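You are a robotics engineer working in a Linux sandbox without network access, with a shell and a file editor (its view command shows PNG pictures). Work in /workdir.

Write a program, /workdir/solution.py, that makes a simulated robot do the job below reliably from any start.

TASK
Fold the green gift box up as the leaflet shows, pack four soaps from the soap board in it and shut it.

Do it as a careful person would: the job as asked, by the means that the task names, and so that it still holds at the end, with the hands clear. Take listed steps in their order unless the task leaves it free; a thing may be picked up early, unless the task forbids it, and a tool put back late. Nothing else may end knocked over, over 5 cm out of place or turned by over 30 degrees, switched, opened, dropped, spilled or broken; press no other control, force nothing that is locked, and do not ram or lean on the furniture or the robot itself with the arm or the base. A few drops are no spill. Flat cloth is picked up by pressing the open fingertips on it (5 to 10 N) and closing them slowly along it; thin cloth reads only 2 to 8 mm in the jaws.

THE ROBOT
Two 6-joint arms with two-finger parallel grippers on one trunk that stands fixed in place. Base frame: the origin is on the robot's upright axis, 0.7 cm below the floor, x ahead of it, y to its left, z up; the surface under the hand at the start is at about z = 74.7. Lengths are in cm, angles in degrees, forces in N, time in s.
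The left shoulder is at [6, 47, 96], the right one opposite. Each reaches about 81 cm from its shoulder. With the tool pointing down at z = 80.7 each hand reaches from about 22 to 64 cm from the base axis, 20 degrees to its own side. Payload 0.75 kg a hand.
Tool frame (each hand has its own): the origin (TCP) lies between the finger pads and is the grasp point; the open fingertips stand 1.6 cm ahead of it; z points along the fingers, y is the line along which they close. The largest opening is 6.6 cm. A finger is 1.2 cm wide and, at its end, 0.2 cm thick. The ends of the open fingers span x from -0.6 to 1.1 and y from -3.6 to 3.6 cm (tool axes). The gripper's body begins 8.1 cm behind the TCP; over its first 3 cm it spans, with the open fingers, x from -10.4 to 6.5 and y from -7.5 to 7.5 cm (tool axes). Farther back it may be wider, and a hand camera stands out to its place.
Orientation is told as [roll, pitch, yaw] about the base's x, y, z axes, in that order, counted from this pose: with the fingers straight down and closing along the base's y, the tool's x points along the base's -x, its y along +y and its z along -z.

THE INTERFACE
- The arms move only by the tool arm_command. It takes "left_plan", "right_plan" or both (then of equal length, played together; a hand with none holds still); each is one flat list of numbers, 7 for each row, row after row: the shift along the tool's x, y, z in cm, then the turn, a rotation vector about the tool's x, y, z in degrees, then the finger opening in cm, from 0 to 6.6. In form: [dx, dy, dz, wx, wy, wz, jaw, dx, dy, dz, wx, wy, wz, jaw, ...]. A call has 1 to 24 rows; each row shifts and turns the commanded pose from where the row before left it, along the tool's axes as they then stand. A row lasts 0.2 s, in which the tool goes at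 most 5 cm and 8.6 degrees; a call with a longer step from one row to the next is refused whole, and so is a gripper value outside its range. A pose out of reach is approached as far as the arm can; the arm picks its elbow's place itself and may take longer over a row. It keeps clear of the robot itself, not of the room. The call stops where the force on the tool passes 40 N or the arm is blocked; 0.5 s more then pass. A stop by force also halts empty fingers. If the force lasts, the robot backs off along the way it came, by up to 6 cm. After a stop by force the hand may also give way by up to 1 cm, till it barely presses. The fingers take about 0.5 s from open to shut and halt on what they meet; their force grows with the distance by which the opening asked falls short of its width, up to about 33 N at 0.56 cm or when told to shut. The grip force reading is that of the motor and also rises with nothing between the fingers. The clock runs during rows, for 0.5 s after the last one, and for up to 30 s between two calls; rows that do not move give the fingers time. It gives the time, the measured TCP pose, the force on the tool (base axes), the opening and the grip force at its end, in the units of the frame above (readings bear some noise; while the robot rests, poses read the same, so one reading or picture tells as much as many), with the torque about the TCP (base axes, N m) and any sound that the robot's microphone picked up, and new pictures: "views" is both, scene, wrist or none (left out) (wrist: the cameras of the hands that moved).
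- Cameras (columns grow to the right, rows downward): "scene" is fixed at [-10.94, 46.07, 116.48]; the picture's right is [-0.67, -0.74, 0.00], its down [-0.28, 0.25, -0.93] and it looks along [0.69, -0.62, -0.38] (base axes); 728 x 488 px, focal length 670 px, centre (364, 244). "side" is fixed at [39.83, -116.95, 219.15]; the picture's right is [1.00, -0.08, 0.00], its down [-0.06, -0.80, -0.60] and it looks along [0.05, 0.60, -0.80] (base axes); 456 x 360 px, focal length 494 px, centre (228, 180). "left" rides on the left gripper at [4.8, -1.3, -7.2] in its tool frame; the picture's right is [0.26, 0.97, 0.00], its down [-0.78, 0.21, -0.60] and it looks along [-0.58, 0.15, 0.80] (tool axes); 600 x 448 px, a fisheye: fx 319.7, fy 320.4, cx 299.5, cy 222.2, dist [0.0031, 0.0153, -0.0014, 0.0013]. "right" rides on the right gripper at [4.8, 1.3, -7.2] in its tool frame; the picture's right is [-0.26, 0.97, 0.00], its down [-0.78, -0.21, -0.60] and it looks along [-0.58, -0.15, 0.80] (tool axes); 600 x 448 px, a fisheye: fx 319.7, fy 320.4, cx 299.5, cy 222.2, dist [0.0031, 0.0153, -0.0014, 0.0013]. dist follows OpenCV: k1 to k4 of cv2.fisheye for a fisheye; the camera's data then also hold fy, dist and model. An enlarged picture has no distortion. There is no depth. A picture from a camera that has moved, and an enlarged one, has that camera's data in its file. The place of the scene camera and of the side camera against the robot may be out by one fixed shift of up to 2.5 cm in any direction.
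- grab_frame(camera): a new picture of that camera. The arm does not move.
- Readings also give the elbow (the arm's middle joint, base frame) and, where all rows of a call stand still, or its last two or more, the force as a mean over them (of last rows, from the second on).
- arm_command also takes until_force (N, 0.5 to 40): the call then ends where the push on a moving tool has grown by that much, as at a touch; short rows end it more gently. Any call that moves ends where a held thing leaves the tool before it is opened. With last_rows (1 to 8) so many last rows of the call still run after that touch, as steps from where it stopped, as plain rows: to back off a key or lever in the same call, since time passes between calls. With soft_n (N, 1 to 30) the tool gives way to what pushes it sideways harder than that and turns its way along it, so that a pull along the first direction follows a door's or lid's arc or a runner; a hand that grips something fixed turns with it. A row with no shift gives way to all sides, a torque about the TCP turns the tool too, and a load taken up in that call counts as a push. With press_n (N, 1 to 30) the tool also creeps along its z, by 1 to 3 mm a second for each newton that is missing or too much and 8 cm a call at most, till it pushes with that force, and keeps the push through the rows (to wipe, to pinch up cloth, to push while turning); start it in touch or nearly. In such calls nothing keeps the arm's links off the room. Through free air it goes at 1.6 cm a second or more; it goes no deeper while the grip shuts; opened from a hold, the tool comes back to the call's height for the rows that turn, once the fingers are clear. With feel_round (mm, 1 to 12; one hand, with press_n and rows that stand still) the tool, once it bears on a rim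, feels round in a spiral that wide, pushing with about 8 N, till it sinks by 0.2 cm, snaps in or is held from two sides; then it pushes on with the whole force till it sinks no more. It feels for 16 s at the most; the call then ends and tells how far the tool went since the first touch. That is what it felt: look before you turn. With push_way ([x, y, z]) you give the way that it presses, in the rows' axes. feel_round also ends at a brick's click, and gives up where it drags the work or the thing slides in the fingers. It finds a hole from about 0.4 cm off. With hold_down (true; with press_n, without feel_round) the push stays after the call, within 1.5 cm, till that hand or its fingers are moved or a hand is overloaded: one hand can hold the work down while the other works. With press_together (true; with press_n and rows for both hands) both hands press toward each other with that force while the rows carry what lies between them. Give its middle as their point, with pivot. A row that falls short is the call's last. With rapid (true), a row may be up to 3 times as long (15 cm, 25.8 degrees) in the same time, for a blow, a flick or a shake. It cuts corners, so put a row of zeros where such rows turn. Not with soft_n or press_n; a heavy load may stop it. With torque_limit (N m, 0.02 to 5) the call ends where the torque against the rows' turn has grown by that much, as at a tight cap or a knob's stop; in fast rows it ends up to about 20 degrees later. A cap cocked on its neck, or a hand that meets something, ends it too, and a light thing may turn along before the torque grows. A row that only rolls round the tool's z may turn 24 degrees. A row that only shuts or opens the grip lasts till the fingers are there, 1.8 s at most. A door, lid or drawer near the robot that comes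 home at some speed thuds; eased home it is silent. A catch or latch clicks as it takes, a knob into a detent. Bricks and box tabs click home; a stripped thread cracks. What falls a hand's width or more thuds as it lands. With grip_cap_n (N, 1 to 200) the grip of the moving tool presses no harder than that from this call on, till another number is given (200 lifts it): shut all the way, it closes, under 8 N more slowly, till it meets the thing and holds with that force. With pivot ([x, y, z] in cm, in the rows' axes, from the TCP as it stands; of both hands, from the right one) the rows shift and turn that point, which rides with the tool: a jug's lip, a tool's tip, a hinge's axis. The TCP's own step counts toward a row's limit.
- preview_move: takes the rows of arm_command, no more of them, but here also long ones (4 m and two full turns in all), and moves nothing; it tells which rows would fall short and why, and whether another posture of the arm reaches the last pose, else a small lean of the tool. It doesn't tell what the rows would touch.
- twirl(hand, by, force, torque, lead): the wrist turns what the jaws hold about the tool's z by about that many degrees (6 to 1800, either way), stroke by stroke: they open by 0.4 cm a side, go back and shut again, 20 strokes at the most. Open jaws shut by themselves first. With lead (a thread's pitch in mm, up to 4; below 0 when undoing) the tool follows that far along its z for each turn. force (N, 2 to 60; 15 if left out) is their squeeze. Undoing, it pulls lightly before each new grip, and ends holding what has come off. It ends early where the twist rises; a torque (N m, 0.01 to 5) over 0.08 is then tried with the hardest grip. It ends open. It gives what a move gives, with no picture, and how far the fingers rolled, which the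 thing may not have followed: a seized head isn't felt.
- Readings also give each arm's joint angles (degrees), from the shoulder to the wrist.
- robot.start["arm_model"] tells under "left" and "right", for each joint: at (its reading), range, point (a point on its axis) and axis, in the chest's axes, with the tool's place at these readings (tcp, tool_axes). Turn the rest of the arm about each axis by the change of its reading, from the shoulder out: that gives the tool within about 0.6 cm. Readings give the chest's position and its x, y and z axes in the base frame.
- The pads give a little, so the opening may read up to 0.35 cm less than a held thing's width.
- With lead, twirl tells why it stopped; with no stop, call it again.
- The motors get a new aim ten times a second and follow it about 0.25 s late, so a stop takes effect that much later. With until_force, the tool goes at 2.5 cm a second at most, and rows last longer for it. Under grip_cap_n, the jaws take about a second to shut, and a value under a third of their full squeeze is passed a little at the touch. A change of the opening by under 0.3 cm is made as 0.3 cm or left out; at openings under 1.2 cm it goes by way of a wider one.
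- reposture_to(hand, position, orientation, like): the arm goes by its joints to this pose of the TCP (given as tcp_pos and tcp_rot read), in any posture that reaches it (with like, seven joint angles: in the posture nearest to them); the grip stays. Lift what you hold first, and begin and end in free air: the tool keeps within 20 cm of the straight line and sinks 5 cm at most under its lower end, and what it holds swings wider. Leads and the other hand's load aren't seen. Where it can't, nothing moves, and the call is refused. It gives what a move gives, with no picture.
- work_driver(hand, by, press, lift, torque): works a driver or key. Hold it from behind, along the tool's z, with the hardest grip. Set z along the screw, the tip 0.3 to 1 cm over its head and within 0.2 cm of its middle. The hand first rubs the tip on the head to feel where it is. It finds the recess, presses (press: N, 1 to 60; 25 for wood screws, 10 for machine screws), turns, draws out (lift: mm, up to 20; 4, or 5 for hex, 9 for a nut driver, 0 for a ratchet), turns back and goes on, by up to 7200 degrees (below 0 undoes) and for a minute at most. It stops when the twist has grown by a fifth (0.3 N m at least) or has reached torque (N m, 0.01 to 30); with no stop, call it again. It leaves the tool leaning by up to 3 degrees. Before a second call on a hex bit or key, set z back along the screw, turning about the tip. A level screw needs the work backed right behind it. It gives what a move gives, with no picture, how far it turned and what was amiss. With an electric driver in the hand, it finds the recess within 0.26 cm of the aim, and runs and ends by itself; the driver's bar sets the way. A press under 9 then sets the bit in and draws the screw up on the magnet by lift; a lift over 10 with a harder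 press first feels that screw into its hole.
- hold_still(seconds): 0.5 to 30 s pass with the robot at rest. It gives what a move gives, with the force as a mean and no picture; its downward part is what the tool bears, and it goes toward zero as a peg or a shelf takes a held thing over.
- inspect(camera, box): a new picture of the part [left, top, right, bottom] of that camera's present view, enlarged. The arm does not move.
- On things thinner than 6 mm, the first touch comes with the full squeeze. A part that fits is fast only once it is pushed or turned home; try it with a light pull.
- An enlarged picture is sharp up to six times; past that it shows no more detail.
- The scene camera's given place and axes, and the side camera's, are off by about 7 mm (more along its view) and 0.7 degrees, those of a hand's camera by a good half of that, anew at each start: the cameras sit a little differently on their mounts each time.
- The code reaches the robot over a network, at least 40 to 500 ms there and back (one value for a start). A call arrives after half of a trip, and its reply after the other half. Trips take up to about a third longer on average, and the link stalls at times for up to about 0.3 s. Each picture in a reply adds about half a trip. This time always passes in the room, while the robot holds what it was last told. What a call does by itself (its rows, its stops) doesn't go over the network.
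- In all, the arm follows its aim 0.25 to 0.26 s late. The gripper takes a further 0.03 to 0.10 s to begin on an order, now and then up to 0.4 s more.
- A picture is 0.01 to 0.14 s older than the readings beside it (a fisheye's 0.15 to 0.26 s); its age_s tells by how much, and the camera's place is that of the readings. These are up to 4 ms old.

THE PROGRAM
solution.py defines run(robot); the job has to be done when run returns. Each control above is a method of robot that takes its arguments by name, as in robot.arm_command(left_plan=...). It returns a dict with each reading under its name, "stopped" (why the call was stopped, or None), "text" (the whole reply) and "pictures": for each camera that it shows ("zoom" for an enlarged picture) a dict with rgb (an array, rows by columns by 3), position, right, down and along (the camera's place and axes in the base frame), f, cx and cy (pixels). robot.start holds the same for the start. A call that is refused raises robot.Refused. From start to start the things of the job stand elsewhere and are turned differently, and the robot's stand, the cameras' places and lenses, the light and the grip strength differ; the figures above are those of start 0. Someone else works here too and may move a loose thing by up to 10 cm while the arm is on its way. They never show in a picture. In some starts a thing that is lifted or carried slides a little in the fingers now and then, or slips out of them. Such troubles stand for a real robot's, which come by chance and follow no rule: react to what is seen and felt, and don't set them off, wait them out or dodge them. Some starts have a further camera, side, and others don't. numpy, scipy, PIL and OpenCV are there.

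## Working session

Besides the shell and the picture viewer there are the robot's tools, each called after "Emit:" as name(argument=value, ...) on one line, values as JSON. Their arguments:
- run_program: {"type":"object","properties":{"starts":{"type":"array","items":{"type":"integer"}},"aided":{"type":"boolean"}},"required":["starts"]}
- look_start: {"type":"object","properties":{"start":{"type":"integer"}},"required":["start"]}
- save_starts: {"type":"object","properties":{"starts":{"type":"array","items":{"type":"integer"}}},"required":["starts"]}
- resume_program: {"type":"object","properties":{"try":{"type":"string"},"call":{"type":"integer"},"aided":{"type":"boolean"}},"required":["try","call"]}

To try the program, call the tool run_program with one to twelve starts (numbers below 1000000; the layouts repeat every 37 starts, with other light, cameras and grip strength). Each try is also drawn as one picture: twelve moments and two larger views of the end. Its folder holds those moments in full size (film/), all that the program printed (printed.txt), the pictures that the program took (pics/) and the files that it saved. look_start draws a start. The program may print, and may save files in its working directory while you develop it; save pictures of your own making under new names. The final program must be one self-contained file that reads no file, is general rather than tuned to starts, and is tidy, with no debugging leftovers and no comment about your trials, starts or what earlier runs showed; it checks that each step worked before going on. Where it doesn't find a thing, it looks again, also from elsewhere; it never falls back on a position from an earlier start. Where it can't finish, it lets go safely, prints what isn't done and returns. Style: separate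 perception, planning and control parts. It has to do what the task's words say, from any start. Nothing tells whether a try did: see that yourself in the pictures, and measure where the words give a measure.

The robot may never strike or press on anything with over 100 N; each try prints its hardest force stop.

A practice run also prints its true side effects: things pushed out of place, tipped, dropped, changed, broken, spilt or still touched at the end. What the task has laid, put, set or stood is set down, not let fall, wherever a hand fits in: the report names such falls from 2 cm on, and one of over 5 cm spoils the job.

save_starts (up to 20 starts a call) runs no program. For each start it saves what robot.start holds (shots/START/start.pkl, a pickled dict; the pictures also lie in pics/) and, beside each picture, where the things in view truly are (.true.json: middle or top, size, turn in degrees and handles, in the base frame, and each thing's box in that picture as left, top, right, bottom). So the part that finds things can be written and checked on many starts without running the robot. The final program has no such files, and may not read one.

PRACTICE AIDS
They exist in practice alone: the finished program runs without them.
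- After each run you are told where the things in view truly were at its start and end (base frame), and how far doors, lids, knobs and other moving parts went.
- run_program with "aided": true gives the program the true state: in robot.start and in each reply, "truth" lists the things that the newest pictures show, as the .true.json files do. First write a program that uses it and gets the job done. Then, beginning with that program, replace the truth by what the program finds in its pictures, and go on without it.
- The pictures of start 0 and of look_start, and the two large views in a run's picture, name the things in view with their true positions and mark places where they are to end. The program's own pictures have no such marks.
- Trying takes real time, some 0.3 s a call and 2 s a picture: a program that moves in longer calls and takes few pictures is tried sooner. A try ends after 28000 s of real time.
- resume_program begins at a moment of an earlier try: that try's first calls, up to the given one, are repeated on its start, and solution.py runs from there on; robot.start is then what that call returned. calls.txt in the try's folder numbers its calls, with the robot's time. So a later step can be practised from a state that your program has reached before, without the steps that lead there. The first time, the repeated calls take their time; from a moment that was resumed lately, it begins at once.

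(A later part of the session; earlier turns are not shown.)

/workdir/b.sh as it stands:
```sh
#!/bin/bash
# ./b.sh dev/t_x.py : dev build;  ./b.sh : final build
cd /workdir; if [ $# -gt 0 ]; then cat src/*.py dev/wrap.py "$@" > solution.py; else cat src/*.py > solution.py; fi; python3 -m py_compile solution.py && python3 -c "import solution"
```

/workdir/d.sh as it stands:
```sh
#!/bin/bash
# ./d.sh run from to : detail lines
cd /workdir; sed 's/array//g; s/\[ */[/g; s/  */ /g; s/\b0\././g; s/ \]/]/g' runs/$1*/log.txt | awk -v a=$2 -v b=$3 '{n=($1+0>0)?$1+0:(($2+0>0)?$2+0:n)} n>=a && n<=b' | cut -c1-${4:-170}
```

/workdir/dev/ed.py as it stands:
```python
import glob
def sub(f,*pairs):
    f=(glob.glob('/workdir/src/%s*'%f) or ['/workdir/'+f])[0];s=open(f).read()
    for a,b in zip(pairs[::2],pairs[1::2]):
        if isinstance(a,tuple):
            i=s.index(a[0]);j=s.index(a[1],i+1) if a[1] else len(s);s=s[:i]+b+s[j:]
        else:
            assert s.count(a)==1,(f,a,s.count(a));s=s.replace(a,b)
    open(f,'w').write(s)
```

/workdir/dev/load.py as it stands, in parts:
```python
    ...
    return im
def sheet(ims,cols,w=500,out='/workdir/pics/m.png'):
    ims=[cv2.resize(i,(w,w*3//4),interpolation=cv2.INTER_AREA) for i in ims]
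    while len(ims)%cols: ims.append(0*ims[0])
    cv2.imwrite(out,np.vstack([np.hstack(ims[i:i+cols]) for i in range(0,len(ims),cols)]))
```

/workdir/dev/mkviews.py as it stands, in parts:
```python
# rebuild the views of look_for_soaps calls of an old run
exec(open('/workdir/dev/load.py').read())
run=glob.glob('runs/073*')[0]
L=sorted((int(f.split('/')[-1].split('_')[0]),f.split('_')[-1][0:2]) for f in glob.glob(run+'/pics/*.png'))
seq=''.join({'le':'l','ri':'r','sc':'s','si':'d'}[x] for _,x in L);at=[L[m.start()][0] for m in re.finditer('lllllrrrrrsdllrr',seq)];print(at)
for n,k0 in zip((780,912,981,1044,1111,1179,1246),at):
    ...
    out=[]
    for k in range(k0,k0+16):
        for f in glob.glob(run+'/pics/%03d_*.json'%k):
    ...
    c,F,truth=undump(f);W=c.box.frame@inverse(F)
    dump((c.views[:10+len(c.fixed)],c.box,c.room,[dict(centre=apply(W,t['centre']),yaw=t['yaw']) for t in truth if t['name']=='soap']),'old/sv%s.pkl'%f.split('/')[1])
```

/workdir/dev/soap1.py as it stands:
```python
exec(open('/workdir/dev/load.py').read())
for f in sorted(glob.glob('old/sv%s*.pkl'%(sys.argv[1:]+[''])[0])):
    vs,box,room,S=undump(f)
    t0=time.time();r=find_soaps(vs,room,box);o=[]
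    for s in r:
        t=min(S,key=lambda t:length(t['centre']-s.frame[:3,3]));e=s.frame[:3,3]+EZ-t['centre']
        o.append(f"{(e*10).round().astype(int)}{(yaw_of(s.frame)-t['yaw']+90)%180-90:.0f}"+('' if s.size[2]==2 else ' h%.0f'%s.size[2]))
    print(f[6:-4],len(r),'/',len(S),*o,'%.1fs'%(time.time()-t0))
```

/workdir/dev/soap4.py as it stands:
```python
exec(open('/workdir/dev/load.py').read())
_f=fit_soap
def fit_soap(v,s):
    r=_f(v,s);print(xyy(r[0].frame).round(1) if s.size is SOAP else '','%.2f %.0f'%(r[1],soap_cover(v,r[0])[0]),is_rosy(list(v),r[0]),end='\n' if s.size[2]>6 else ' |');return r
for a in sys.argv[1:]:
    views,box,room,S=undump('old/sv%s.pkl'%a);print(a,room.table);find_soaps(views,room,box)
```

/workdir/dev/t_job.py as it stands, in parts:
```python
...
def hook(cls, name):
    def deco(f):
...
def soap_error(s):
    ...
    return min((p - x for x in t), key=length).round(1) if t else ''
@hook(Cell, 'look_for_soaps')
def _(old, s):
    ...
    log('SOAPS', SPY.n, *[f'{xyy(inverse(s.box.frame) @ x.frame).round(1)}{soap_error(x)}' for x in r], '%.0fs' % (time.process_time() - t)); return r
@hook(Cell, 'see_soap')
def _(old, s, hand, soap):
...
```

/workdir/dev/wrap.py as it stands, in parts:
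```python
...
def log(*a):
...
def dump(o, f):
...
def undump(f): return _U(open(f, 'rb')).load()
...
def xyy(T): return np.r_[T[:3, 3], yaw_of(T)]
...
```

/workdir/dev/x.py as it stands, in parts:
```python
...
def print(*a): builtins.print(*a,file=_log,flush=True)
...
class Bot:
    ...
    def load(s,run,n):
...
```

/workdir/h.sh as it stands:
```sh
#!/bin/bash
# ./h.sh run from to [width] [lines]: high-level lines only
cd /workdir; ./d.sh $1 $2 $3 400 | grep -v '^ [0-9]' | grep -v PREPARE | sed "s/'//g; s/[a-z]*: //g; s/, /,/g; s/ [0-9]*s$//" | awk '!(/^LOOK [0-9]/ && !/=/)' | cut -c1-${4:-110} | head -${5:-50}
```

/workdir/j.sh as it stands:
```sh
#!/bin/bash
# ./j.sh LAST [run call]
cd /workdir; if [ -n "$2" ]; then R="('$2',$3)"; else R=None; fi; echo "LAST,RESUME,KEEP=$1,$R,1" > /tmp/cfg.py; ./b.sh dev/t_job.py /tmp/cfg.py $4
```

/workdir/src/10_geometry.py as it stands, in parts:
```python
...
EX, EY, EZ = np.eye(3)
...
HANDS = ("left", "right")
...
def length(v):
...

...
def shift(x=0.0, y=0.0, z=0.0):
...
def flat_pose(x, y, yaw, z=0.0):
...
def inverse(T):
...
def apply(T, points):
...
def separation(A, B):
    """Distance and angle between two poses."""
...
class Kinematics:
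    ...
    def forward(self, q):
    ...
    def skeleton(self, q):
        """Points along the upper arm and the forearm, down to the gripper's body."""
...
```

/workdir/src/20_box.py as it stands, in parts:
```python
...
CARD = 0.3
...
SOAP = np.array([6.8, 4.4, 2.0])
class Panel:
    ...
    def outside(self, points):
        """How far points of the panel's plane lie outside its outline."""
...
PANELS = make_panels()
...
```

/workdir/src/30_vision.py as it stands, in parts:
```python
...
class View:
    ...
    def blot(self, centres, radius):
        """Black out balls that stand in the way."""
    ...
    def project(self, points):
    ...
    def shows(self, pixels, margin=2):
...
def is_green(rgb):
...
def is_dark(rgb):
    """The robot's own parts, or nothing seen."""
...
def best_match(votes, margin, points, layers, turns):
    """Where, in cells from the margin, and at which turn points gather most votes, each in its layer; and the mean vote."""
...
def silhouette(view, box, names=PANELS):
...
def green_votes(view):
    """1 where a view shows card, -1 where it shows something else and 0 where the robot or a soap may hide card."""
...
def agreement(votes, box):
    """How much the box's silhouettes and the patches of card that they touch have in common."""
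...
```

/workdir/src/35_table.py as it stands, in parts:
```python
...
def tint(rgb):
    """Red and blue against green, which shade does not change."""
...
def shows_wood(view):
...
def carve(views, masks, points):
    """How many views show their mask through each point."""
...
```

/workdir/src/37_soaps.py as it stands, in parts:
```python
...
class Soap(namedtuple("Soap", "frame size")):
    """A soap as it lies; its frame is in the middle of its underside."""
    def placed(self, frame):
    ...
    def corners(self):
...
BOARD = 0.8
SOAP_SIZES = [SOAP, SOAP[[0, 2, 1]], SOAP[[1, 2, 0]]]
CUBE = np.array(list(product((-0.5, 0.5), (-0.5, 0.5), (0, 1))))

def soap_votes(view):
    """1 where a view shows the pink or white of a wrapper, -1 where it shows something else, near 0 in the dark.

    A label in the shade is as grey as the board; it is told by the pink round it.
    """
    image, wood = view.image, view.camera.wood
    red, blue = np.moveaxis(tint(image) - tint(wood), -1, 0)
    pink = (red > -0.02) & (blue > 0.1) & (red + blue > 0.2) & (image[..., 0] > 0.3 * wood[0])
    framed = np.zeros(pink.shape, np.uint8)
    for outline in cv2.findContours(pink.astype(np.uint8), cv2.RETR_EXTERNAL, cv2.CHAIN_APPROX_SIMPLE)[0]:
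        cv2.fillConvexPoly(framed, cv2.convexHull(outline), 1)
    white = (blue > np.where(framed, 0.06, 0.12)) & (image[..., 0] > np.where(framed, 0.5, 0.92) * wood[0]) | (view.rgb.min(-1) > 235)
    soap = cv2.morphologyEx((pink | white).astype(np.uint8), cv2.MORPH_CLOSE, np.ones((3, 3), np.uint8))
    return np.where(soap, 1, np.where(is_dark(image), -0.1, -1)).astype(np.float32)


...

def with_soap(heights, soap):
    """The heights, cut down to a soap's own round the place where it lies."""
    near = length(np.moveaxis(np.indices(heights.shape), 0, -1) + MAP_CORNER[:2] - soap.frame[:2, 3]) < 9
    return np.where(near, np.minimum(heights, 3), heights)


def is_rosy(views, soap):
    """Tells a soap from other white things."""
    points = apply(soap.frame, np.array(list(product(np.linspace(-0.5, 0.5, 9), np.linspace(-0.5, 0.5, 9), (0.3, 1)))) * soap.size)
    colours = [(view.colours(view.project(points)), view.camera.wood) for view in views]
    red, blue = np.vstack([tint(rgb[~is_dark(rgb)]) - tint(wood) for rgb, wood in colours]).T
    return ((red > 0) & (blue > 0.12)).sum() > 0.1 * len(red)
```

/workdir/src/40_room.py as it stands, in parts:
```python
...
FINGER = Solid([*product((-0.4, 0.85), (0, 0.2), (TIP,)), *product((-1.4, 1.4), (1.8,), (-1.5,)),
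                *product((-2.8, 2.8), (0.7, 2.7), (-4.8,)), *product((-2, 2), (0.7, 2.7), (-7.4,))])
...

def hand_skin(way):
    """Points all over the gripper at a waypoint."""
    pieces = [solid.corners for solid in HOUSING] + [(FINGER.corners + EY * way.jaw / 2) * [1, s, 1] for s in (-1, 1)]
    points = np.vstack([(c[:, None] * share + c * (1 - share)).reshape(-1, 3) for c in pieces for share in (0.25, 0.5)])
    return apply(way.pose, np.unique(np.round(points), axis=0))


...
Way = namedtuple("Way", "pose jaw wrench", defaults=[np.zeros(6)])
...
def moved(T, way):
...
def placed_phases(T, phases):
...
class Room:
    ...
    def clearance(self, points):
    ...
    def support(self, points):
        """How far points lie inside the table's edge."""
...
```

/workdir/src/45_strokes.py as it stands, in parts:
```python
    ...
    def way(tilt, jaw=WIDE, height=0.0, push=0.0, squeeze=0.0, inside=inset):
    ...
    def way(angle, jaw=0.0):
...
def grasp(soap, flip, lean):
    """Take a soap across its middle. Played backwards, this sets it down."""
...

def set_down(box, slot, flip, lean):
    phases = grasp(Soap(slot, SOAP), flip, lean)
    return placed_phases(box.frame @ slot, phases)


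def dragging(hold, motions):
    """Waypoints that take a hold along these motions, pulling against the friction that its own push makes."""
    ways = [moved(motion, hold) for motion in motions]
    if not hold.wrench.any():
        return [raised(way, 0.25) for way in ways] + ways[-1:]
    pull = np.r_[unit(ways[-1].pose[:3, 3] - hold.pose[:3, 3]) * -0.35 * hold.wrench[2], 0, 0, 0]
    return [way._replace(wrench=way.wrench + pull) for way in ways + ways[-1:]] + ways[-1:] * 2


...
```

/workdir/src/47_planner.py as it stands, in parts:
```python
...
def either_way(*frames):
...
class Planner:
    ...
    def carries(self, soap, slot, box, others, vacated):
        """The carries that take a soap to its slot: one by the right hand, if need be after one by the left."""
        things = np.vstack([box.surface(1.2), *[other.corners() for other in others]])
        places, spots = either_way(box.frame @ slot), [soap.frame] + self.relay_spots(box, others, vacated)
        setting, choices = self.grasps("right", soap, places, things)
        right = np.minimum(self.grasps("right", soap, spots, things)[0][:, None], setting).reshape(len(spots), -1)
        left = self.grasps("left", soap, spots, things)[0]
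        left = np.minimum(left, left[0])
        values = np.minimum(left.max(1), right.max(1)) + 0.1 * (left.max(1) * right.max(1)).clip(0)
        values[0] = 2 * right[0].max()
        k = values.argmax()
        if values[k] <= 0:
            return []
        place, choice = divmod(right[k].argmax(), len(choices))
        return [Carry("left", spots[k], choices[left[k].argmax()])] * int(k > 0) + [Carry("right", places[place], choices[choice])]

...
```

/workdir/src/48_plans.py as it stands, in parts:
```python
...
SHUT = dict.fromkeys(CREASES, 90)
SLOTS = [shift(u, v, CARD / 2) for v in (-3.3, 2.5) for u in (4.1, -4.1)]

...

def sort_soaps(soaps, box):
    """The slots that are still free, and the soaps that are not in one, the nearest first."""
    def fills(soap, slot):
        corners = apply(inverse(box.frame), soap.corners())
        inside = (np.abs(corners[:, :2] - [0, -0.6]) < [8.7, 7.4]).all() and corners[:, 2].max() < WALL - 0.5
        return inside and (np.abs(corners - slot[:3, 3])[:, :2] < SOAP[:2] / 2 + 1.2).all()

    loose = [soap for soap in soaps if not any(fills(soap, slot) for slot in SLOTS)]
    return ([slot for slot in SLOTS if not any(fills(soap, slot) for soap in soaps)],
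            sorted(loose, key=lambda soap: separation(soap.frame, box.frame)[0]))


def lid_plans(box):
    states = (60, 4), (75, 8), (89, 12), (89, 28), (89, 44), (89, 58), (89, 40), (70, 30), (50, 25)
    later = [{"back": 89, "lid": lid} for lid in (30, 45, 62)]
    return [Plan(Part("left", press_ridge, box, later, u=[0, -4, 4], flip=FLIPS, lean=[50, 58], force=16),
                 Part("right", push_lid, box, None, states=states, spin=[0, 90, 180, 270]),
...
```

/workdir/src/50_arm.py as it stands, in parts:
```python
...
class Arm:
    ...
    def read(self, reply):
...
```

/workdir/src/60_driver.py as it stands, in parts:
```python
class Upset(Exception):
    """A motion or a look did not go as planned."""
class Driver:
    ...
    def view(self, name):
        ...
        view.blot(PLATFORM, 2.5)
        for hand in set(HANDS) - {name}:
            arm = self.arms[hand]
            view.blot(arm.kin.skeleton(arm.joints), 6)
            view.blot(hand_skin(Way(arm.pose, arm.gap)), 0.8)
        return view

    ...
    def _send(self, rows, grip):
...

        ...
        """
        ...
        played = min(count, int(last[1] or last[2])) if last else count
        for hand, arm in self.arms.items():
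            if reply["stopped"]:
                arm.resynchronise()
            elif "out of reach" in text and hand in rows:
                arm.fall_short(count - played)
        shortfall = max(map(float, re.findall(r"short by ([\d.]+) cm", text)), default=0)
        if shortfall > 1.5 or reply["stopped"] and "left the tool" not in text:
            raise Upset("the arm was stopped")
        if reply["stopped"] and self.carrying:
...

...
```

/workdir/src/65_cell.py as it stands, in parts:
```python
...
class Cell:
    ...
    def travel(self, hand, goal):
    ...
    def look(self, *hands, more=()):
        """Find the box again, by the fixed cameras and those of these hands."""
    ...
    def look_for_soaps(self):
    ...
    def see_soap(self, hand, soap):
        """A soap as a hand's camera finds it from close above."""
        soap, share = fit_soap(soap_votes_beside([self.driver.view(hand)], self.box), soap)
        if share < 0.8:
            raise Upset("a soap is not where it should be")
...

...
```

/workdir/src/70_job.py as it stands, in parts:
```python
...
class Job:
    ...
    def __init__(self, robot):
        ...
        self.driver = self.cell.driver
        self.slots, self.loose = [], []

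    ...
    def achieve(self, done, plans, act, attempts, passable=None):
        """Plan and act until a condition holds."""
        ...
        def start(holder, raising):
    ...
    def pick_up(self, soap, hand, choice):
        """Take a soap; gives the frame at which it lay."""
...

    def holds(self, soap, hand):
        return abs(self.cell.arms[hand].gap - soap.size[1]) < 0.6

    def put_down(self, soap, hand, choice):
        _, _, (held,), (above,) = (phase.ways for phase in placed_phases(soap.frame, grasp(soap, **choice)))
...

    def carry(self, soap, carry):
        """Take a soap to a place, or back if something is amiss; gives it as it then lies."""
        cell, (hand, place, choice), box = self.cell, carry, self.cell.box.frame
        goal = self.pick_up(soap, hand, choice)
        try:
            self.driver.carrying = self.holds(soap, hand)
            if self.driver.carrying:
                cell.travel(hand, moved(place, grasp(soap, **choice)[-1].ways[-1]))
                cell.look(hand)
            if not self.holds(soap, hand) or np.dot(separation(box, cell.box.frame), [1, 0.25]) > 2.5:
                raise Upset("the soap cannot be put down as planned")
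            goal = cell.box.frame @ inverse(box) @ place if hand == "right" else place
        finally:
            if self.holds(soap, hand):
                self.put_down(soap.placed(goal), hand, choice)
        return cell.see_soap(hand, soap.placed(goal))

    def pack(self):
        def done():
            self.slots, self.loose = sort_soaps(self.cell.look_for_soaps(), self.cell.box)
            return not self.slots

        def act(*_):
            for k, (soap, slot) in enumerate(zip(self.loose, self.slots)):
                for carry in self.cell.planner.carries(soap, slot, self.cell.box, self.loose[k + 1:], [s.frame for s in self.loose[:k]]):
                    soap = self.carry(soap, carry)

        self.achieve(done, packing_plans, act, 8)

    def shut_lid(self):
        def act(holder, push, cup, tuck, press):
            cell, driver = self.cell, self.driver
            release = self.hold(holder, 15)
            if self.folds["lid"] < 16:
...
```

```bash
cd /workdir && python3 - <<'E'
import sys; sys.path.insert(0,'dev')
from ed import sub
sub('dev/mkviews.py',"at=[L[m.start()][0] for","at=[m.start() for",'range(k0,k0+16)','[x for x,_ in L[k0:k0+16]]')
sub('37',('def soap_votes(view)','def with_soap'),'''def shows_pink(view):
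    image, wood = view.image, view.camera.wood
    red, blue = np.moveaxis(tint(image) - tint(wood), -1, 0)
    return (red > -0.02) & (blue > 0.1) & (red + blue > 0.2) & (image[..., 0] > 0.3 * wood[0])


def soap_votes(view):
    """1 where a view shows the pink or white of a wrapper, -1 where it shows something else and 0 in the dark.

    A label in the shade is as grey as the board; it is told by the pink round it.
    """
    image, wood, pink = view.image, view.camera.wood, shows_pink(view).astype(np.uint8)
    framed = np.zeros_like(pink)
    for outline in cv2.findContours(pink, cv2.RETR_EXTERNAL, cv2.CHAIN_APPROX_SIMPLE)[0]:
        cv2.fillConvexPoly(framed, cv2.convexHull(outline), 1)
    white = ((tint(image) - tint(wood))[..., 1] > 0.12 - 0.06 * framed) & (image[..., 0] > (0.92 - 0.42 * framed) * wood[0])
    soap = cv2.morphologyEx(pink | white | (view.rgb.min(-1) > 235), cv2.MORPH_CLOSE, np.ones((3, 3), np.uint8))
    return np.where(soap, 1, np.where(is_dark(image), 0, -1)).astype(np.int8)


def soap_votes_beside(views, box):
    """Each view's votes for soap, without those for the standing card, which may hide it."""
    standing = [name for name, T in box.poses.items() if abs(T[2, 2]) < 0.9] + ["top"]
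    votes = {view: soap_votes(view) for view in views}
    return {view: np.where(silhouette(view, box, standing), np.maximum(vote, 0), vote) for view, vote in votes.items()}


def soap_cover(votes, soap):
    """How much of a soap's silhouettes shows something else, is hidden and shows wrapper."""
    total = np.zeros(3)
    for view, vote in votes.items():
        pixels = view.project(soap.corners())
        low, high = np.clip([pixels.min(0), pixels.max(0) + 2], 0, view.size).astype(int)
        if view.shows(pixels).any():
            mask = np.zeros((high - low)[::-1], np.uint8)
            cv2.fillConvexPoly(mask, cv2.convexHull(np.round((pixels - low) * 8).astype(np.int32)), 1, shift=3)
            inside = vote[low[1]:high[1], low[0]:high[0]][mask > 0]
            total += np.bincount(inside + 1, minlength=3) / cv2.contourArea(cv2.convexHull(np.float32(pixels))) ** 0.5
    return total


def fit_soap(votes, soap):
    """The soap where its silhouettes show least of anything else, and the evidence for it; below 0 there is none."""
    def share(frame):
        other, hidden, wrapper = soap_cover(votes, soap.placed(frame))
        return wrapper / (wrapper + other + 0.05 * hidden + 3)

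    frame, best = soap.frame, share(soap.frame)
    for step in (1.2, 0.6, 0.3, 0.12):
        for _ in range(6):
            trials = [frame @ flat_pose(*change) for change in np.vstack([np.diag([s, s, 10 * s]) for s in (step, -step)])]
            shares = [share(trial) for trial in trials]
            if max(shares) <= best:
                break
            frame, best = trials[np.argmax(shares)], max(shares)
    return soap.placed(frame), soap_cover(votes, soap.placed(frame)) @ [-4, 0, 1] - 10


def level_under(views, box, frame):
    """How high above the table a soap lies: on the box's floor, on the board, or on bare wood."""
    if PANELS["floor"].outside(apply(inverse(box.frame), frame[:3, 3])) < 0:
        return CARD
    ring = apply(frame, [(x, y, 0.5) for x in (-5.5, -4.5, 4.5, 5.5) for y in range(-3, 4)])
    bare = carve(views, [shows_wood(view) | is_green(view.image) for view in views], ring)
    return BOARD * (bare.sum() < 0.3 * carve(views, [view.rgb.any(-1) for view in views], ring).sum())


def find_soaps(views, room, box):
    """All soaps that the views show on the board, on the table or on the card. Pink tells them from other white things."""
    votes = soap_votes_beside(views, box)
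    grid = np.moveaxis(np.indices((170, 280, 1)), 0, -1)[:, :, 0] / 2 + [8, -75, room.table + 1.7]
    wrapper, other = (carve(views, [vote == kind for vote in votes.values()], grid) for kind in (1, -1))
    pink = carve(views, map(shows_pink, views), grid)
    likely = (wrapper >= 1) & (wrapper >= 3 * other) & (room.support(grid) > 0) & (room.clearance(grid + 11 * EZ) > 1)
    inside = np.array(list(product(range(-6, 7, 2), range(-3, 4, 2), (0,))))
    around = np.array([*product(range(-6, 7, 2), (-7, 7), (0,)), *product((-10, 10), range(-4, 5, 2), (0,))])
    field, soaps = np.stack([np.where(likely, 1.0, -1.0), np.where(likely, -1.0, 1.0)], -1), []
    for _ in range(8):
        cell, yaw, score = best_match(field, 12, np.vstack([inside, around]), [0] * len(inside) + [1] * len(around), range(0, 180, 10))
        if score < 0.25:
            break
        place = grid[tuple(cell + 12)]
        near = length(grid - place) < 3.8
        field[near, 0] = -3
        frame = flat_pose(*place[:2], yaw, room.table)
        frame = shift(z=level_under(views, box, frame)) @ frame
        soap, evidence = max((fit_soap(votes, Soap(frame, size)) for size in SOAP_SIZES), key=lambda fit: fit[1])
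        if evidence > 0 and pink[near].sum() > 0.06 * wrapper[near].sum():
            soaps.append(soap)
    return soaps


''',('def is_rosy',''),'')
sub('65','''soap, share = fit_soap(soap_votes_beside([self.driver.view(hand)], self.box), soap)
        if share < 0.8:''','''soap, evidence = fit_soap(soap_votes_beside([self.driver.view(hand)], self.box), soap)
        if evidence < 0:''')
sub('dev/soap4.py',"'%.2f %.0f'%(r[1],soap_cover(v,r[0])[0]),is_rosy(list(v),r[0])","'%.0f'%r[1],soap_cover(v,r[0]).round()")
sub('dev/t_job.py',("@hook(Cell, 'look_for_soaps')","@hook(Cell, 'see_soap')"),'''_find = find_soaps
def find_soaps(views, room, box):
    t = time.process_time(); r = _find(views, room, box)
    if hasattr(JOB, 'W'): dump((views, box, JOB.cell.room, [dict(centre=apply(JOB.W, x['centre']), yaw=x['yaw']) for x in SPY.soaps]), 'sv%04d.pkl' % SPY.n)
    log('SOAPS', SPY.n, *[f'{xyy(inverse(box.frame) @ x.frame).round(1)}{soap_error(x)}' for x in r], '%.0fs' % (time.process_time() - t)); return r
''')
E
tail -5 src/37_soaps.py | cat -A | cut -c1-60; timeout 500 python3 dev/mkviews.py | tr '\n' ' ';timeout 500 python3 dev/soap1.py | sed 's/  */ /g; s/\[ /[/g';  python3 dev/soap4.py 064_start17 073_1044
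```

```text
    """The heights, cut down to a soap's own round the place
    near = length(np.moveaxis(np.indices(heights.shape), 0, 
    return np.where(near, np.minimum(heights, 3), heights)$
$
$
[121, 167, 194, 221, 248, 275, 302, 329, 356] 780 16 912 16 981 16 1044 16 1111 16 1179 16 1246 16 063_start25 4 / 4 [1 -1 0]-0 [0 -1 0]-2 [1 1 -1]-2 [0 -1 0]-2 3.3s
064_start0 4 / 4 [0 0 0]-0 [1 0 0]2 [1 1 0]2 [0 0 0]3 3.2s
064_start12 4 / 4 [1 -1 0]1 [-1 2 0]6 [2 3 0]5 [1 0 0]3 1.6s
064_start15 4 / 4 [-1 -1 0]-1 [-2 -1 0]1 [-2 -1 0]1 [-3 -1 0]-0 3.2s
064_start17 4 / 4 [-1 1 0]-3 [2 -2 0]-2 [1 2 0]1 [1 0 0]-3 1.8s
064_start26 4 / 4 [1 0 0]-2 [1 0 0]-1 [2 0 0]2 [1 0 0]-3 3.8s
064_start28 4 / 4 [1 0 0]-1 [1 0 0]3 [-1 1 0]2 [0 1 0]2 3.2s
064_start32 4 / 4 [1 1 0]-0 [0 0 0]-1 [1 1 0]-0 [1 1 0]1 3.7s
064_start33 4 / 4 [-2 1 0]-2 [-1 0 0]-1 [-1 1 0]-1 [-1 2 0]1 3.1s
064_start4 4 / 4 [1 0 0]1 [2 -1 0]-0 [0 2 0]2 [0 0 0]-1 3.1s
065_start12 4 / 4 [0 -1 0]-2 [-1 0 0]1 [-1 2 0]8 [-2 3 0]4 1.8s
073_1044 2 / 4 [0 0 0]2 [-1 5 0]1 2.1s
073_1111 4 / 4 [0 3 0]0 [-9 0 0]8 h7 [1 4 0]4 [-3 -2 0]-1 h4 2.0s
073_1179 3 / 4 [0 1 0]2 [-1 3 0]6 [-5 0 0]-8 h4 2.0s
073_1246 3 / 4 [-1 2 0]2 [-1 5 0]1 [-3 0 0]-6 h4 2.0s
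073_780 4 / 4 [-1 2 0]1 [-2 1 0]4 [-2 1 0]0 [-1 3 0]1 2.3s
073_912 4 / 4 [-10 1 0]1 h7 [-1 3 0]9 [1 1 0]0 [-4 0 0]-5 h4 1.9s
073_981 4 / 4 [-10 -1 0]-7 h7 [1 2 0]1 [2 5 0]4 [3 -2 0]-1 h7 1.9s
064_start17 74.10416739335092
[57.6 -2.5 74.9 33. ] 7 [ 30. 100. 137.] | -94 [ 51.  86. 118.] | -178 [ 67.  88. 101.]
[52.7  2.8 74.9 37. ] 26 [ 37.  88. 183.] | -52 [ 51.  82. 161.] | -126 [ 65.  86. 144.]
[48.6  9.7 74.9 36.2] 38 [ 41.  81. 213.] | -3 [ 45.  71. 189.] | -60 [ 56.  69. 173.]
[43.4 15.1 74.9 37.2] 54 [ 40.  56. 224.] | -3 [ 47.  51. 195.] | -97 [ 67.  40. 182.]
073_1044 74.90251359091043
[ 52.2  19.   75.7 136. ] 161 [ 35. 104. 311.] | 84 [ 49.  99. 290.] | 50 [ 53. 102. 271.]
[ 56.8  25.4  75.7 140. ] 50 [ 33. 166. 193.] | -23 [ 45. 181. 169.] | -66 [ 49. 205. 138.]
[ 28.7 -10.   75.2  -3. ] -79 [122.  61. 417.] | -16 [ 93.  65. 365.] | -62 [103.  62. 360.]
[37.1 -8.5 75.2 -4.2] -169 [152.  39. 451.] | -107 [124.  51. 397.] | -102 [115.  60. 369.]
```

```bash
cd /workdir && cat > dev/soap5.py <<'E'
exec(open('/workdir/dev/load.py').read())
f=sys.argv[1];views,box,room,S=undump(f if '/' in f else 'old/sv%s.pkl'%f);t=S[int(sys.argv[2])];s=Soap(flat_pose(*t['centre'][:2],t['yaw'],t['centre'][2]-1),SOAP);ims=[]
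for v,vote in soap_votes_beside(views,box).items():
    p=v.project(s.corners())
    if not v.shows(p).any() or soap_cover({v:vote},s)[[0,2]].sum()<8: continue
    c=p.mean(0);r=np.ptp(p,axis=0).max()*.9;M=np.array([[1,0,r-c[0]],[0,1,r-c[1]]])*80/r
    a=np.ascontiguousarray(v.rgb.astype('u1')[...,::-1]);b=np.repeat(((vote+1.)*127).astype('u1')[...,None],3,2);b[shows_pink(v)]=(200,100,255)
    o=[cv2.warpAffine(x,M,(160,160)) for x in (a,b)]
    for x in o: cv2.polylines(x,[cv2.convexHull(np.round(p@M[:,:2].T+M[:,2]).astype(np.int32))],True,(0,255,255),1)
    ims.append(np.vstack(o))
cv2.imwrite('pics/m.png',np.hstack(ims[:9]))
E
python3 dev/soap5.py 073_1044 3; cp pics/m.png /tmp/a.png; python3 dev/soap5.py 064_start17 0; python3 -c "
import cv2,numpy as np
a=cv2.imread('/tmp/a.png');b=cv2.imread('pics/m.png');w=max(a.shape[1],b.shape[1])
cv2.imwrite('pics/m.png',np.vstack([np.pad(x,((0,0),(0,w-x.shape[1]),(0,0))) for x in (a,b)]))"
```

```text
(no output)
```

View /workdir/pics/m.png

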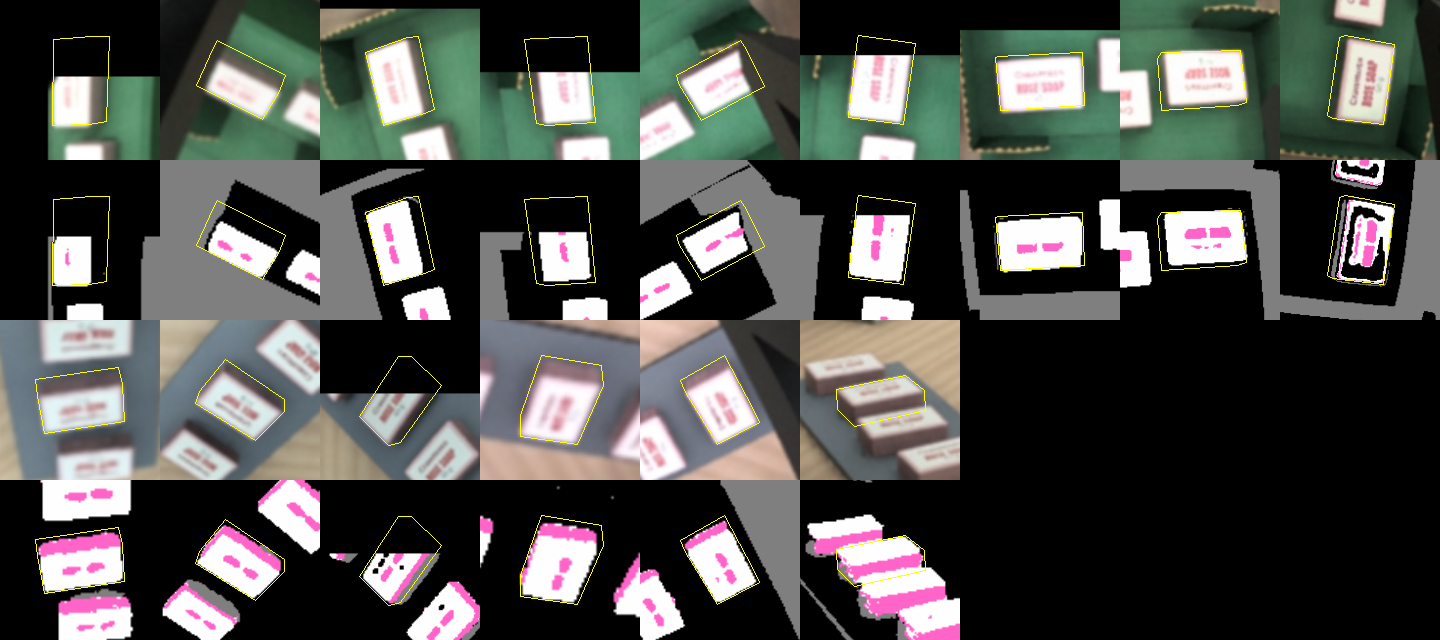

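```bash
cd /workdir && python3 - <<'E'
import sys; sys.path.insert(0,'dev')
from ed import sub
sub('37',('def soap_votes_beside','def soap_cover'),'''def soap_votes_beside(views, box):
    """Each view's votes for soap. Standing card may hide it, and in the green light of the tray it has no colour."""
    standing, votes = [name for name, T in box.poses.items() if abs(T[2, 2]) < 0.9] + ["top"], {}
    for view in views:
        vote, tray = soap_votes(view), silhouette(view, box, ["floor", "inner", "back", ("side", 1), ("side", -1)])
        vote[ndimage.binary_opening(tray & (vote != 0) & ~is_green(view.image), iterations=3)] = 1
        votes[view] = np.where(silhouette(view, box, standing), np.maximum(vote, 0), vote)
    return votes


''','[-4, 0, 1] - 10','[-3, 0, 1] - 10',"pink[near].sum() > 0.06 *","pink[near].sum() > 0.03 *")
sub('30',('def green_votes','def read_crease'),'''def green_votes(view):
    """1 where a view shows card, -1 for the table, -0.7 for other things and 0 where the robot may hide card."""
    image, patch = view.image, np.ones((5, 5), np.uint8)
    green = cv2.morphologyEx(is_green(image).astype(np.uint8), cv2.MORPH_CLOSE, patch)
    hidden = cv2.dilate(is_dark(image).astype(np.uint8), patch)
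    return np.select([green > 0, hidden > 0, shows_wood(view)], [1, 0, -1], -0.7)


''','mask & (vote < 0)).sum()','mask & (vote == -1)).sum()',
'''    def _radius(self''','''    def blot_finger(self, points):
        """Black out a convex body right before the lens."""
        pixels = np.clip(self.project(points), -9999, 9999).astype(np.int32)
        cv2.fillConvexPoly(self.rgb, cv2.convexHull(pixels), (0, 0, 0))

    def _radius(self''')
E
cat > /tmp/t.py <<'E'
exec(open('/workdir/dev/load.py').read())
ims=[]
for f in ('soaps0914','soaps0983','look0790','look0439'):
    v=undump('runs/073_start12/%s.pkl'%f)[0][-1];a=v.camera.arm;T=a.kin.forward(v.joints+a.offset)
    im=np.ascontiguousarray(v.rgb.astype('u1')[...,::-1])
    for s in (1,-1):
        p=v.project(apply(T,(FINGER.corners+EY*a.gap/2)*[1,s,1]));cv2.polylines(im,[cv2.convexHull(p.astype(np.int32))],True,(0,255,255),1)
    ims.append(im)
sheet(ims,2,450)
E
python3 /tmp/t.py; timeout 500 python3 dev/soap1.py 073| sed 's/  */ /g; s/\[ /[/g'
```

```text
073_1044 4 / 4 [-2 -2 0]1 [0 0 0]2 [-1 5 0]1 [-1 -2 0]-0 2.3s
073_1111 4 / 4 [-1 -2 0]1 [0 3 0]0 [1 4 0]4 [-1 -1 0]1 2.2s
073_1179 4 / 4 [-2 -2 0]1 [0 1 0]2 [-1 3 0]6 [-1 -1 0]-0 2.1s
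073_1246 4 / 4 [-2 -2 0]-0 [-2 -2 0]-0 [-1 2 0]2 [-1 5 0]1 2.1s
073_780 4 / 4 [-1 2 0]1 [-2 1 0]4 [-2 1 0]0 [-1 3 0]1 2.3s
073_912 4 / 4 [-2 -2 0]-0 [-1 -2 0]-1 [-1 3 0]9 [1 1 0]0 2.1s
073_981 4 / 4 [-1 -1 0]-0 [1 2 0]1 [2 5 0]4 [-1 -1 0]1 2.1s
```

View /workdir/pics/m.png

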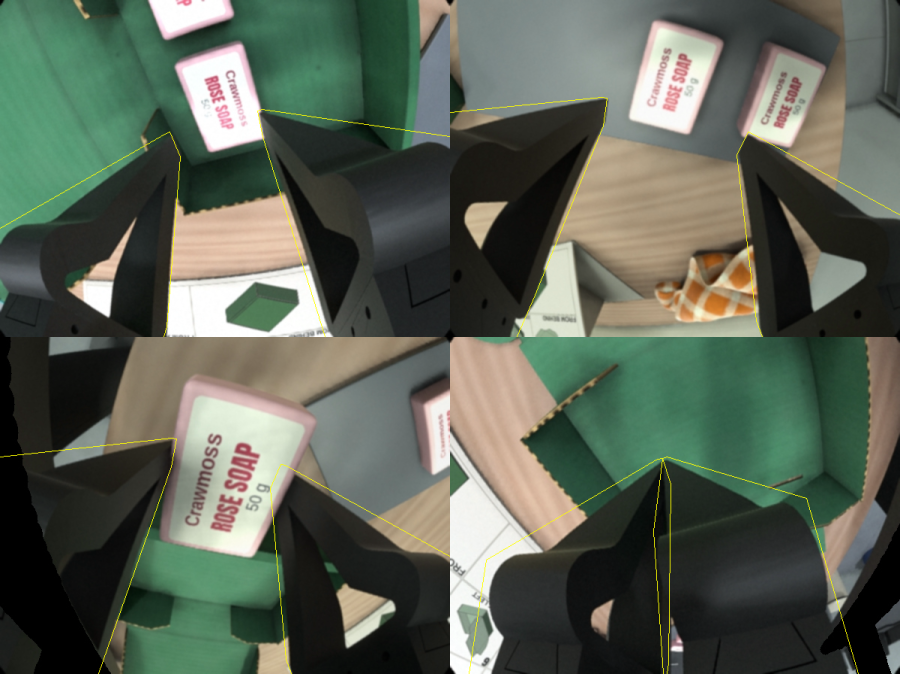

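```bash
cd /workdir && python3 - <<'E'
import sys; sys.path.insert(0,'dev')
from ed import sub
sub('60','''        for hand in set(HANDS) - {name}:
            arm = self.arms[hand]
            view.blot(arm.kin.skeleton(arm.joints), 6)
            view.blot(hand_skin(Way(arm.pose, arm.gap)), 0.8)
''','''        for hand, arm in self.arms.items():
            if hand == name:
                for corners in finger_corners(arm.gap):
                    view.blot_finger(apply(arm.pose, corners))
            else:
                view.blot(arm.kin.skeleton(arm.joints), 6)
                view.blot(hand_skin(Way(arm.pose, arm.gap)), 0.8)
''')
sub('40','''def hand_skin(way)''','''def finger_corners(jaw):
    return [(FINGER.corners + EY * jaw / 2) * [1, s, 1] for s in (-1, 1)]


def hand_skin(way)''','[(FINGER.corners + EY * way.jaw / 2) * [1, s, 1] for s in (-1, 1)]','finger_corners(way.jaw)')
sub('37','[SOAP, SOAP[[0, 2, 1]], SOAP[[1, 2, 0]]]','[SOAP, SOAP[[0, 2, 1]]]')
sub('dev/soap4.py','s.size[2]>6','s.size[2]>4')
sub('48',('def sort_soaps','def lid_plans'),'''def sort_soaps(soaps, box, served):
    """The slots that are still to be filled, and the soaps for them, the nearest first.

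    Only a soap in a slot that has been served counts as packed.
    """
    def fills(soap, slot):
        corners = apply(inverse(box.frame), soap.corners())
        inside = (np.abs(corners[:, :2] - [0, -0.6]) < [8.7, 7.4]).all()
        return inside and (np.abs(corners[:, :2] - slot) < SOAP[:2] / 2 + 1.2).all()

    loose = [soap for soap in soaps if not any(fills(soap, slot) for slot in served)]
    return ([slot for slot in SLOTS if slot not in served or not any(fills(soap, slot) for soap in soaps)],
            sorted(loose, key=lambda soap: separation(soap.frame, box.frame)[0]))


''','[shift(u, v, CARD / 2) for v','[(u, v) for v')
sub('45',('def set_down','def dragging'),'''def set_down(box, slot, flip, lean):
    frame = box.frame @ shift(*slot, CARD / 2)
    return placed_phases(frame, grasp(Soap(frame, SOAP), flip, lean))


''')
sub('47','either_way(box.frame @ slot)','either_way(box.frame @ shift(*slot, CARD / 2))')
sub('70','self.slots, self.loose = [], []','self.slots, self.loose, self.served = [], [], set()',
('    def holds(self','    def put_down'),'',
('    def carry(self','    def shut_lid'),'''    def carry(self, soap, carry):
        """Take a soap to a place, or back if something is amiss; gives it as it then lies."""
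        cell, (hand, place, choice), box = self.cell, carry, self.cell.box.frame
        arm, goal = cell.arms[hand], self.pick_up(soap, hand, choice)
        try:
            if abs(arm.gap - soap.size[1]) > 0.6:
                raise Upset("the soap is not held as it should be")
            self.driver.carrying = True
            cell.travel(hand, moved(place, grasp(soap, **choice)[-1].ways[-1]))
            cell.look(hand)
            if np.dot(separation(box, cell.box.frame), [1, 0.25]) > 2.5:
                raise Moved
            goal = cell.box.frame @ inverse(box) @ place if hand == "right" else place
        finally:
            if arm.gap > 1:
                self.put_down(soap.placed(goal), hand, choice)
        return cell.see_soap(hand, soap.placed(goal))

    def pack(self):
        def done():
            self.slots, self.loose = sort_soaps(self.cell.look_for_soaps(), self.cell.box, self.served)
            return not self.slots

        def act(*_):
            for k, (soap, slot) in enumerate(zip(self.loose, self.slots)):
                vacated = [s.frame for s in self.loose[:k] if separation(s.frame, self.cell.box.frame)[0] > 15]
                for carry in self.cell.planner.carries(soap, slot, self.cell.box, self.loose[k + 1:], vacated):
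                    soap = self.carry(soap, carry)
                self.served.add(slot)

        self.achieve(done, packing_plans, act, 8)

''')
E
cat > dev/track1.py <<'E'
exec(open('/workdir/dev/load.py').read())
o=[]
for f in sorted(glob.glob('runs/%s*/look*.pkl'%sys.argv[1]))[::int(sys.argv[2])]:
    V,before,box,F,folds=undump(f);votes={v:green_votes(v) for v in V}
    o.append('%s:%.2f/%.2f'%(f[-8:-4].lstrip('0'),agreement(votes,box),agreement(votes,box.placed(box.frame@shift(1,1)))))
print(*o)
E
python3 dev/track1.py 073 2; ./j.sh 15 073_start12 735
```

```text
439:1.00/0.92 454:1.00/0.92 479:1.00/0.92 496:1.00/0.92 511:1.00/0.92 526:1.00/0.91 542:1.00/0.92 557:1.00/0.91 572:1.00/0.92 587:1.00/0.91 602:1.00/0.91 615:1.00/0.94 631:1.00/0.89 646:1.00/0.90 662:0.99/0.88 677:0.99/0.90 690:0.99/0.92 701:0.99/0.91 719:1.00/0.91 735:0.99/0.89 790:1.00/0.95 826:0.98/0.80 871:0.99/0.88 940:0.99/0.88 1003:0.99/0.88 1068:0.99/0.88 1137:0.99/0.88 1204:0.99/0.87 1269:0.99/0.90 1336:0.98/0.88
```

Emit:
resume_program(try="073_start12", call=735, aided=true)

```text
start 12: the program ran to its end; ended at 1949 s after 295 calls; force stops 0; side effects: none; picture: runs/074_start12/film.png
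truly, at the start (base frame, cm): green gift box middle [42.4, -22.9, 74.9], turned -178.0 degrees; soap middle [56.6, 24.9, 76.6], turned 139.0 degrees; green gift box inside top [42.4, -23.1, 75.1], turned -178.0 degrees; soap middle [52.0, 18.8, 76.6], turned 134.0 degrees; soap middle [46.2, 13.8, 76.6], turned 138.0 degrees; soap middle [41.7, 7.7, 76.6], turned 135.0 degrees; green gift box right front ear middle [29.7, -12.5, 74.9], turned to -0.0 degrees (shut 90.0, open 0.0); green gift box front wall middle [42.1, -12.0, 74.9], turned to -0.0 degrees (shut 90.0, open 0.0); green gift box right side middle [30.0, -23.2, 74.9], turned to 0.0 degrees (shut 90.0, open 0.0); green gift box wall top middle [42.0, -8.9, 74.9], turned to -0.0 degrees (shut 90.0, open 0.0); green gift box inner wall middle [41.9, -5.8, 74.9], turned to -0.0 degrees (shut 90.0, open 0.0); green gift box right back ear middle [30.3, -34.0, 74.9], turned to 0.0 degrees (shut 90.0, open 0.0); green gift box left front ear middle [54.5, -11.8, 74.9], turned to -0.0 degrees (shut 90.0, open 0.0); green gift box back wall middle [42.7, -33.8, 74.9], turned to -0.0 degrees (shut 90.0, open 0.0); green gift box left side middle [54.8, -22.6, 74.9], turned to 0.0 degrees (shut 90.0, open 0.0); green gift box left back ear middle [55.1, -33.3, 74.9], turned to 0.0 degrees (shut 90.0, open 0.0)
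truly, at the end (base frame, cm): green gift box inside top [33.0, -6.6, 75.1], turned 178.0 degrees; green gift box back wall middle [32.7, -14.7, 77.7], turned to 87.8 degrees (shut 90.0, open 0.0)
truly, parts that move: green gift box right front ear turns from 90 (shut) to 0 (open) degrees: -0 at the start, -0 to 90.7 on the way, 89.6 at the end; green gift box front wall turns from 90 (shut) to 0 (open) degrees: -0 at the start, -0.1 to 90.5 on the way, 89.5 at the end; green gift box right side turns from 90 (shut) to 0 (open) degrees: 0 at the start, 0 to 89.7 on the way, 89.7 at the end; green gift box wall top turns from 90 (shut) to 0 (open) degrees: -0 at the start, -0 to 85.9 on the way, 84 at the end; green gift box inner wall turns from 90 (shut) to 0 (open) degrees: -0 at the start, -0 to 124.4 on the way, 95.2 at the end; green gift box right back ear turns from 90 (shut) to 0 (open) degrees: 0 at the start, 0 to 91.1 on the way, 89.5 at the end; green gift box left front ear turns from 90 (shut) to 0 (open) degrees: -0 at the start, -0 to 90.8 on the way, 89.6 at the end; green gift box back wall turns from 90 (shut) to 0 (open) degrees: -0 at the start, -3 to 90.4 on the way, 87.8 at the end
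```

```bash
cd /workdir && ./h.sh 074 735 1100 190 90 | grep -v '^SOAP \|^CARRY'; N=$(grep 'STEP 14' runs/074*/log.txt | awk '{print $3}'); ./d.sh 074 $N 1100 150 | grep -v '^LOOK\|^BEGIN' | head -52
```

```text
SOAPS 780 [8.5 14.3 .6 135.7][-.1 -.1 -.] [12.7 20.7 .6 139.9][-.4 .2 -.] [18.6 25.9 .6 136.9][-.1 .3 -.] [23.1 32.1 .6 143.9][-.1 .3 -.]
LOOK 878 [33. -6.6 -.9] [-.2 -.1 .5] e--=94(86)
LOOK 897 [33. -6.6 -.9] [-.2 -. .5] e--=93(86)
LOOK 915 [33.1 -6.7 -1.] [-.1 -.1 .4] e--=93(86)
LOOK 963 [33. -6.6 -1.] [-.2 -.1 .4] e--=95(86)
SOAPS 963 [-4.3 -3.3 .1 2.2][-.3 -.1 -.] [4.2 -3.5 .1 1.][-.2 -. -.] [-3.4 2.3 .1 -.2][-.1 -.1 -.] [3.8 2.4 .1 -.8][-.3 -.1 -.]
BEGIN 963 left press_ridge {0,1,50,16}
LOOK 967 [33. -6.5 -.9] [-.2 . .6] e--=94(86)
BEGIN 969 right push_lid {0}
LOOK 973 [33. -6.5 -.9] [-.2 . .6] e--=94(86)
LOOK 981 [33. -6.5 -1.] [-.2 . .8] ba=49(38) li=26(28) e--=94(86)
BEGIN 981 right cup_lid {1}
LOOK 985 [33.1 -6.4 -1.6] [-.1 . .1] ba=53(38) li=22(28) e--=93(86)
BEGIN 988 left tuck_flap {1,0}
LOOK 992 [33.1 -6.6 -1.8] [-.1 -.2 -.3] li=58(57)
BEGIN 997 left pin {(0,5.5,5.52),15,30,100,180}
LOOK 1001 [33.1 -6.6 -2.1] [-.2 -. .] w-=90(96)
LOOK 1030 [33. -6.5 -1.8] [-.2 . .3] ba=90(88) li=92(94) w-=90(96)
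END 1030 real 601
SOAPS 963 [-4.3 -3.3 .1 2.2][-.3 -.1 -.] [4.2 -3.5 .1 1.][-.2 -. -.] [-3.4 2.3 .1 -.2][-.1 -.1 -.] [3.8 2.4 .1 -.8][-.3 -.1 -.] 2s
PREPARE 963
 964 l at [-. 9.5 12.4] e [-. .1 -.1] F [-4 6 1] gap .0 /.0 21.3 B=[33. -6.4 -1.5]
 968 l at [-.1 6.4 7.3] e [-.1 . -.1] F [-4 5 2] gap .0 /.0 21.4 
 969 l at [-.1 6.5 5.4] e [-.1 .2 -.5] F [6 -7 14] gap .0 /.0 21.4 
 970 r at [.1 -28. 18.7] e [.1 .2 .] F [0 0 2] gap 1.27 /.0 .1 
 974 r at [-. -28. 9.8] e [-. .2 .1] F [1 1 4] gap .0 /.0 24.0 
 975 r at [.1 -4.5 17.8] e [.1 -.2 -.] F [-4 -6 1] gap .0 /.0 24.5 li=17
 976 r at [.1 2.3 13.] e [.1 -.2 .1] F [-3 -6 1] gap .0 /.0 24.0 li=54
 978 r at [-.1 -20.1 16.3] e [-. .2 .1] F [6 2 -3] gap .0 /.0 24.5 li=28 B=[33. -6.4 -1.7]
 982 r at [-. -20.7 10.1] e [-. .2 .1] F [1 0 4] gap 5.4 /5.4 .1 
 986 r at [. -16.5 6.4] e [. .1 .1] F [-4 -3 3] gap 5.4 /5.4 .2 ba=47 e+-=86 B=[33. -6.4 -1.5]
 987 r at [-.4 -6.6 5.9] e [-.4 -.1 -.3] F [-2 -1 5] gap 5.42 /5.3 .9 li=57 ba=90 e--=90 e+-=90 B=[33. -6.4 -1.4]
 988 l at [-.3 11.5 12.] e [-.1 -.1 -.4] F [5 -5 -4] gap .0 /.0 21.5 B=[32.9 -6.4 -1.8]
 989 l at [-.1 15.1 13.7] e [-.1 .1 -.3] F [5 -4 -2] gap 3.09 /3.0 .0 B=[32.9 -6.4 -1.5]
 993 l at [-.1 8. 14.5] e [-.1 .1 -.] F [-4 4 1] gap 3.09 /3.0 .1 
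 994 l at [-.1 5.8 11.4] e [-.1 -.1 .1] F [-4 14 4] gap 3.09 /3.0 .1 w-=97 fl=96 li=67 ba=85 e--=89 e+-=89 B=[33. -6.4 -1.7]
 995 l at [-.1 6.5 6.8] e [-.1 -.5 .1] F [1 4 1] gap 3.09 /3.0 .1 w-=96 w+=95 fl=122 li=80 ba=87 B=[33. -6.5 -2.1]
 995 r at [-.4 -6.4 5.] e [-.4 -.4 -.6] F [-1 -4 8] gap 5.24 /5.2 2.6 
 996 l at [-.1 14. 11.7] e [-.1 -. -.3] F [5 -5 -3] gap 3.09 /3.0 .0 fl=93 li=81
 997 r at [-.4 -6.4 4.5] e [-.4 -.5 -.4] F [-3 -4 6] gap 4.94 /4.9 .8 s+=90 li=93 s-=90 ba=89 e--=91 e+-=91
 998 l at [-.1 5.6 14.7] e [-.1 . -.1] F [-6 6 0] gap .0 /.0 24.3 li=94
 1002 l at [-.2 5.5 7.1] e [-.2 . -.1] F [0 -1 2] gap .0 /.0 24.3 fl=86
 1003 l at [-.4 5.8 5.3] e [-.4 .3 -.4] F [5 -7 14] gap .0 /.0 24.2 
 1004 l at [-.4 5.8 5.3] e [-.4 .3 -.4] F [7 -10 18] gap .0 /.0 24.1 
 1006 r at [-.1 -8.8 13.7] e [-.2 .1 -.3] F [-1 0 -5] gap 4.91 /4.9 .1 fl=87 li=93
 1007 l at [-1. 10.4 15.1] e [-.2 . -.4] F [4 -6 -2] gap .0 /.0 24.4 fl=86 li=94 ba=88
 1008 l at [-5.4 52.3 29.6] e [-.2 -.1 .3] F [7 -1 2] gap 6.59 /6.6 .0 
 1009 r at [-2. -39.4 29.5] e [-.1 .1 .2] F [6 1 2] gap 6.6 /6.6 .0 
 1010 l at [13.4 13.3 20.9] e [-.1 .1 -.1] F [-6 5 0] gap 6.59 /6.6 .0 
 1011 l at [13.5 13.2 21.] e [-. -. -.1] F [-7 6 0] gap 6.59 /6.6 .1 
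 1013 l at [-24.9 -1.1 19.8] e [-. -.1 -.1] F [1 11 -2] gap 6.59 /6.6 .1 
 1014 l at [-24.9 -1.1 19.8] e [-. -.1 -.1] F [1 12 -2] gap 6.59 /6.6 .0 
 1016 l at [-7. 12. 21.] e [-.1 -.1 -.4] F [4 -8 1] gap 6.59 /6.6 .0 
 1017 l at [-3.1 17.7 21.5] e [-.1 -. -.2] F [5 -9 0] gap 6.59 /6.6 .0 
 1019 l at [-3.2 49.8 29.2] e [-.2 .1 .3] F [6 -1 2] gap 6.59 /6.6 .0 
 1020 l at [-5.4 52.5 29.7] e [-.2 .1 .3] F [6 0 2] gap 6.59 /6.6 .0 
 1021 r at [-1.9 -10.3 18.7] e [.1 .1 -.] F [-3 -6 -1] gap 6.6 /6.6 .1 
 1023 r at [-4.1 -14.8 28.5] e [. -.1 .1] F [5 1 1] gap 6.6 /6.6 .2 e--=90
 1024 r at [-4.1 -14.8 28.5] e [. -.1 .1] F [6 2 1] gap 6.6 /6.6 .0 
 1026 r at [-28.8 -9.3 18.9] e [.2 -.2 .] F [1 -5 -1] gap 6.6 /6.6 .1 
 1028 r at [-1.9 -39.4 29.4] e [-. .1 .1] F [1 1 -4] gap 6.6 /6.6 .1 
END 1030 real 601
```

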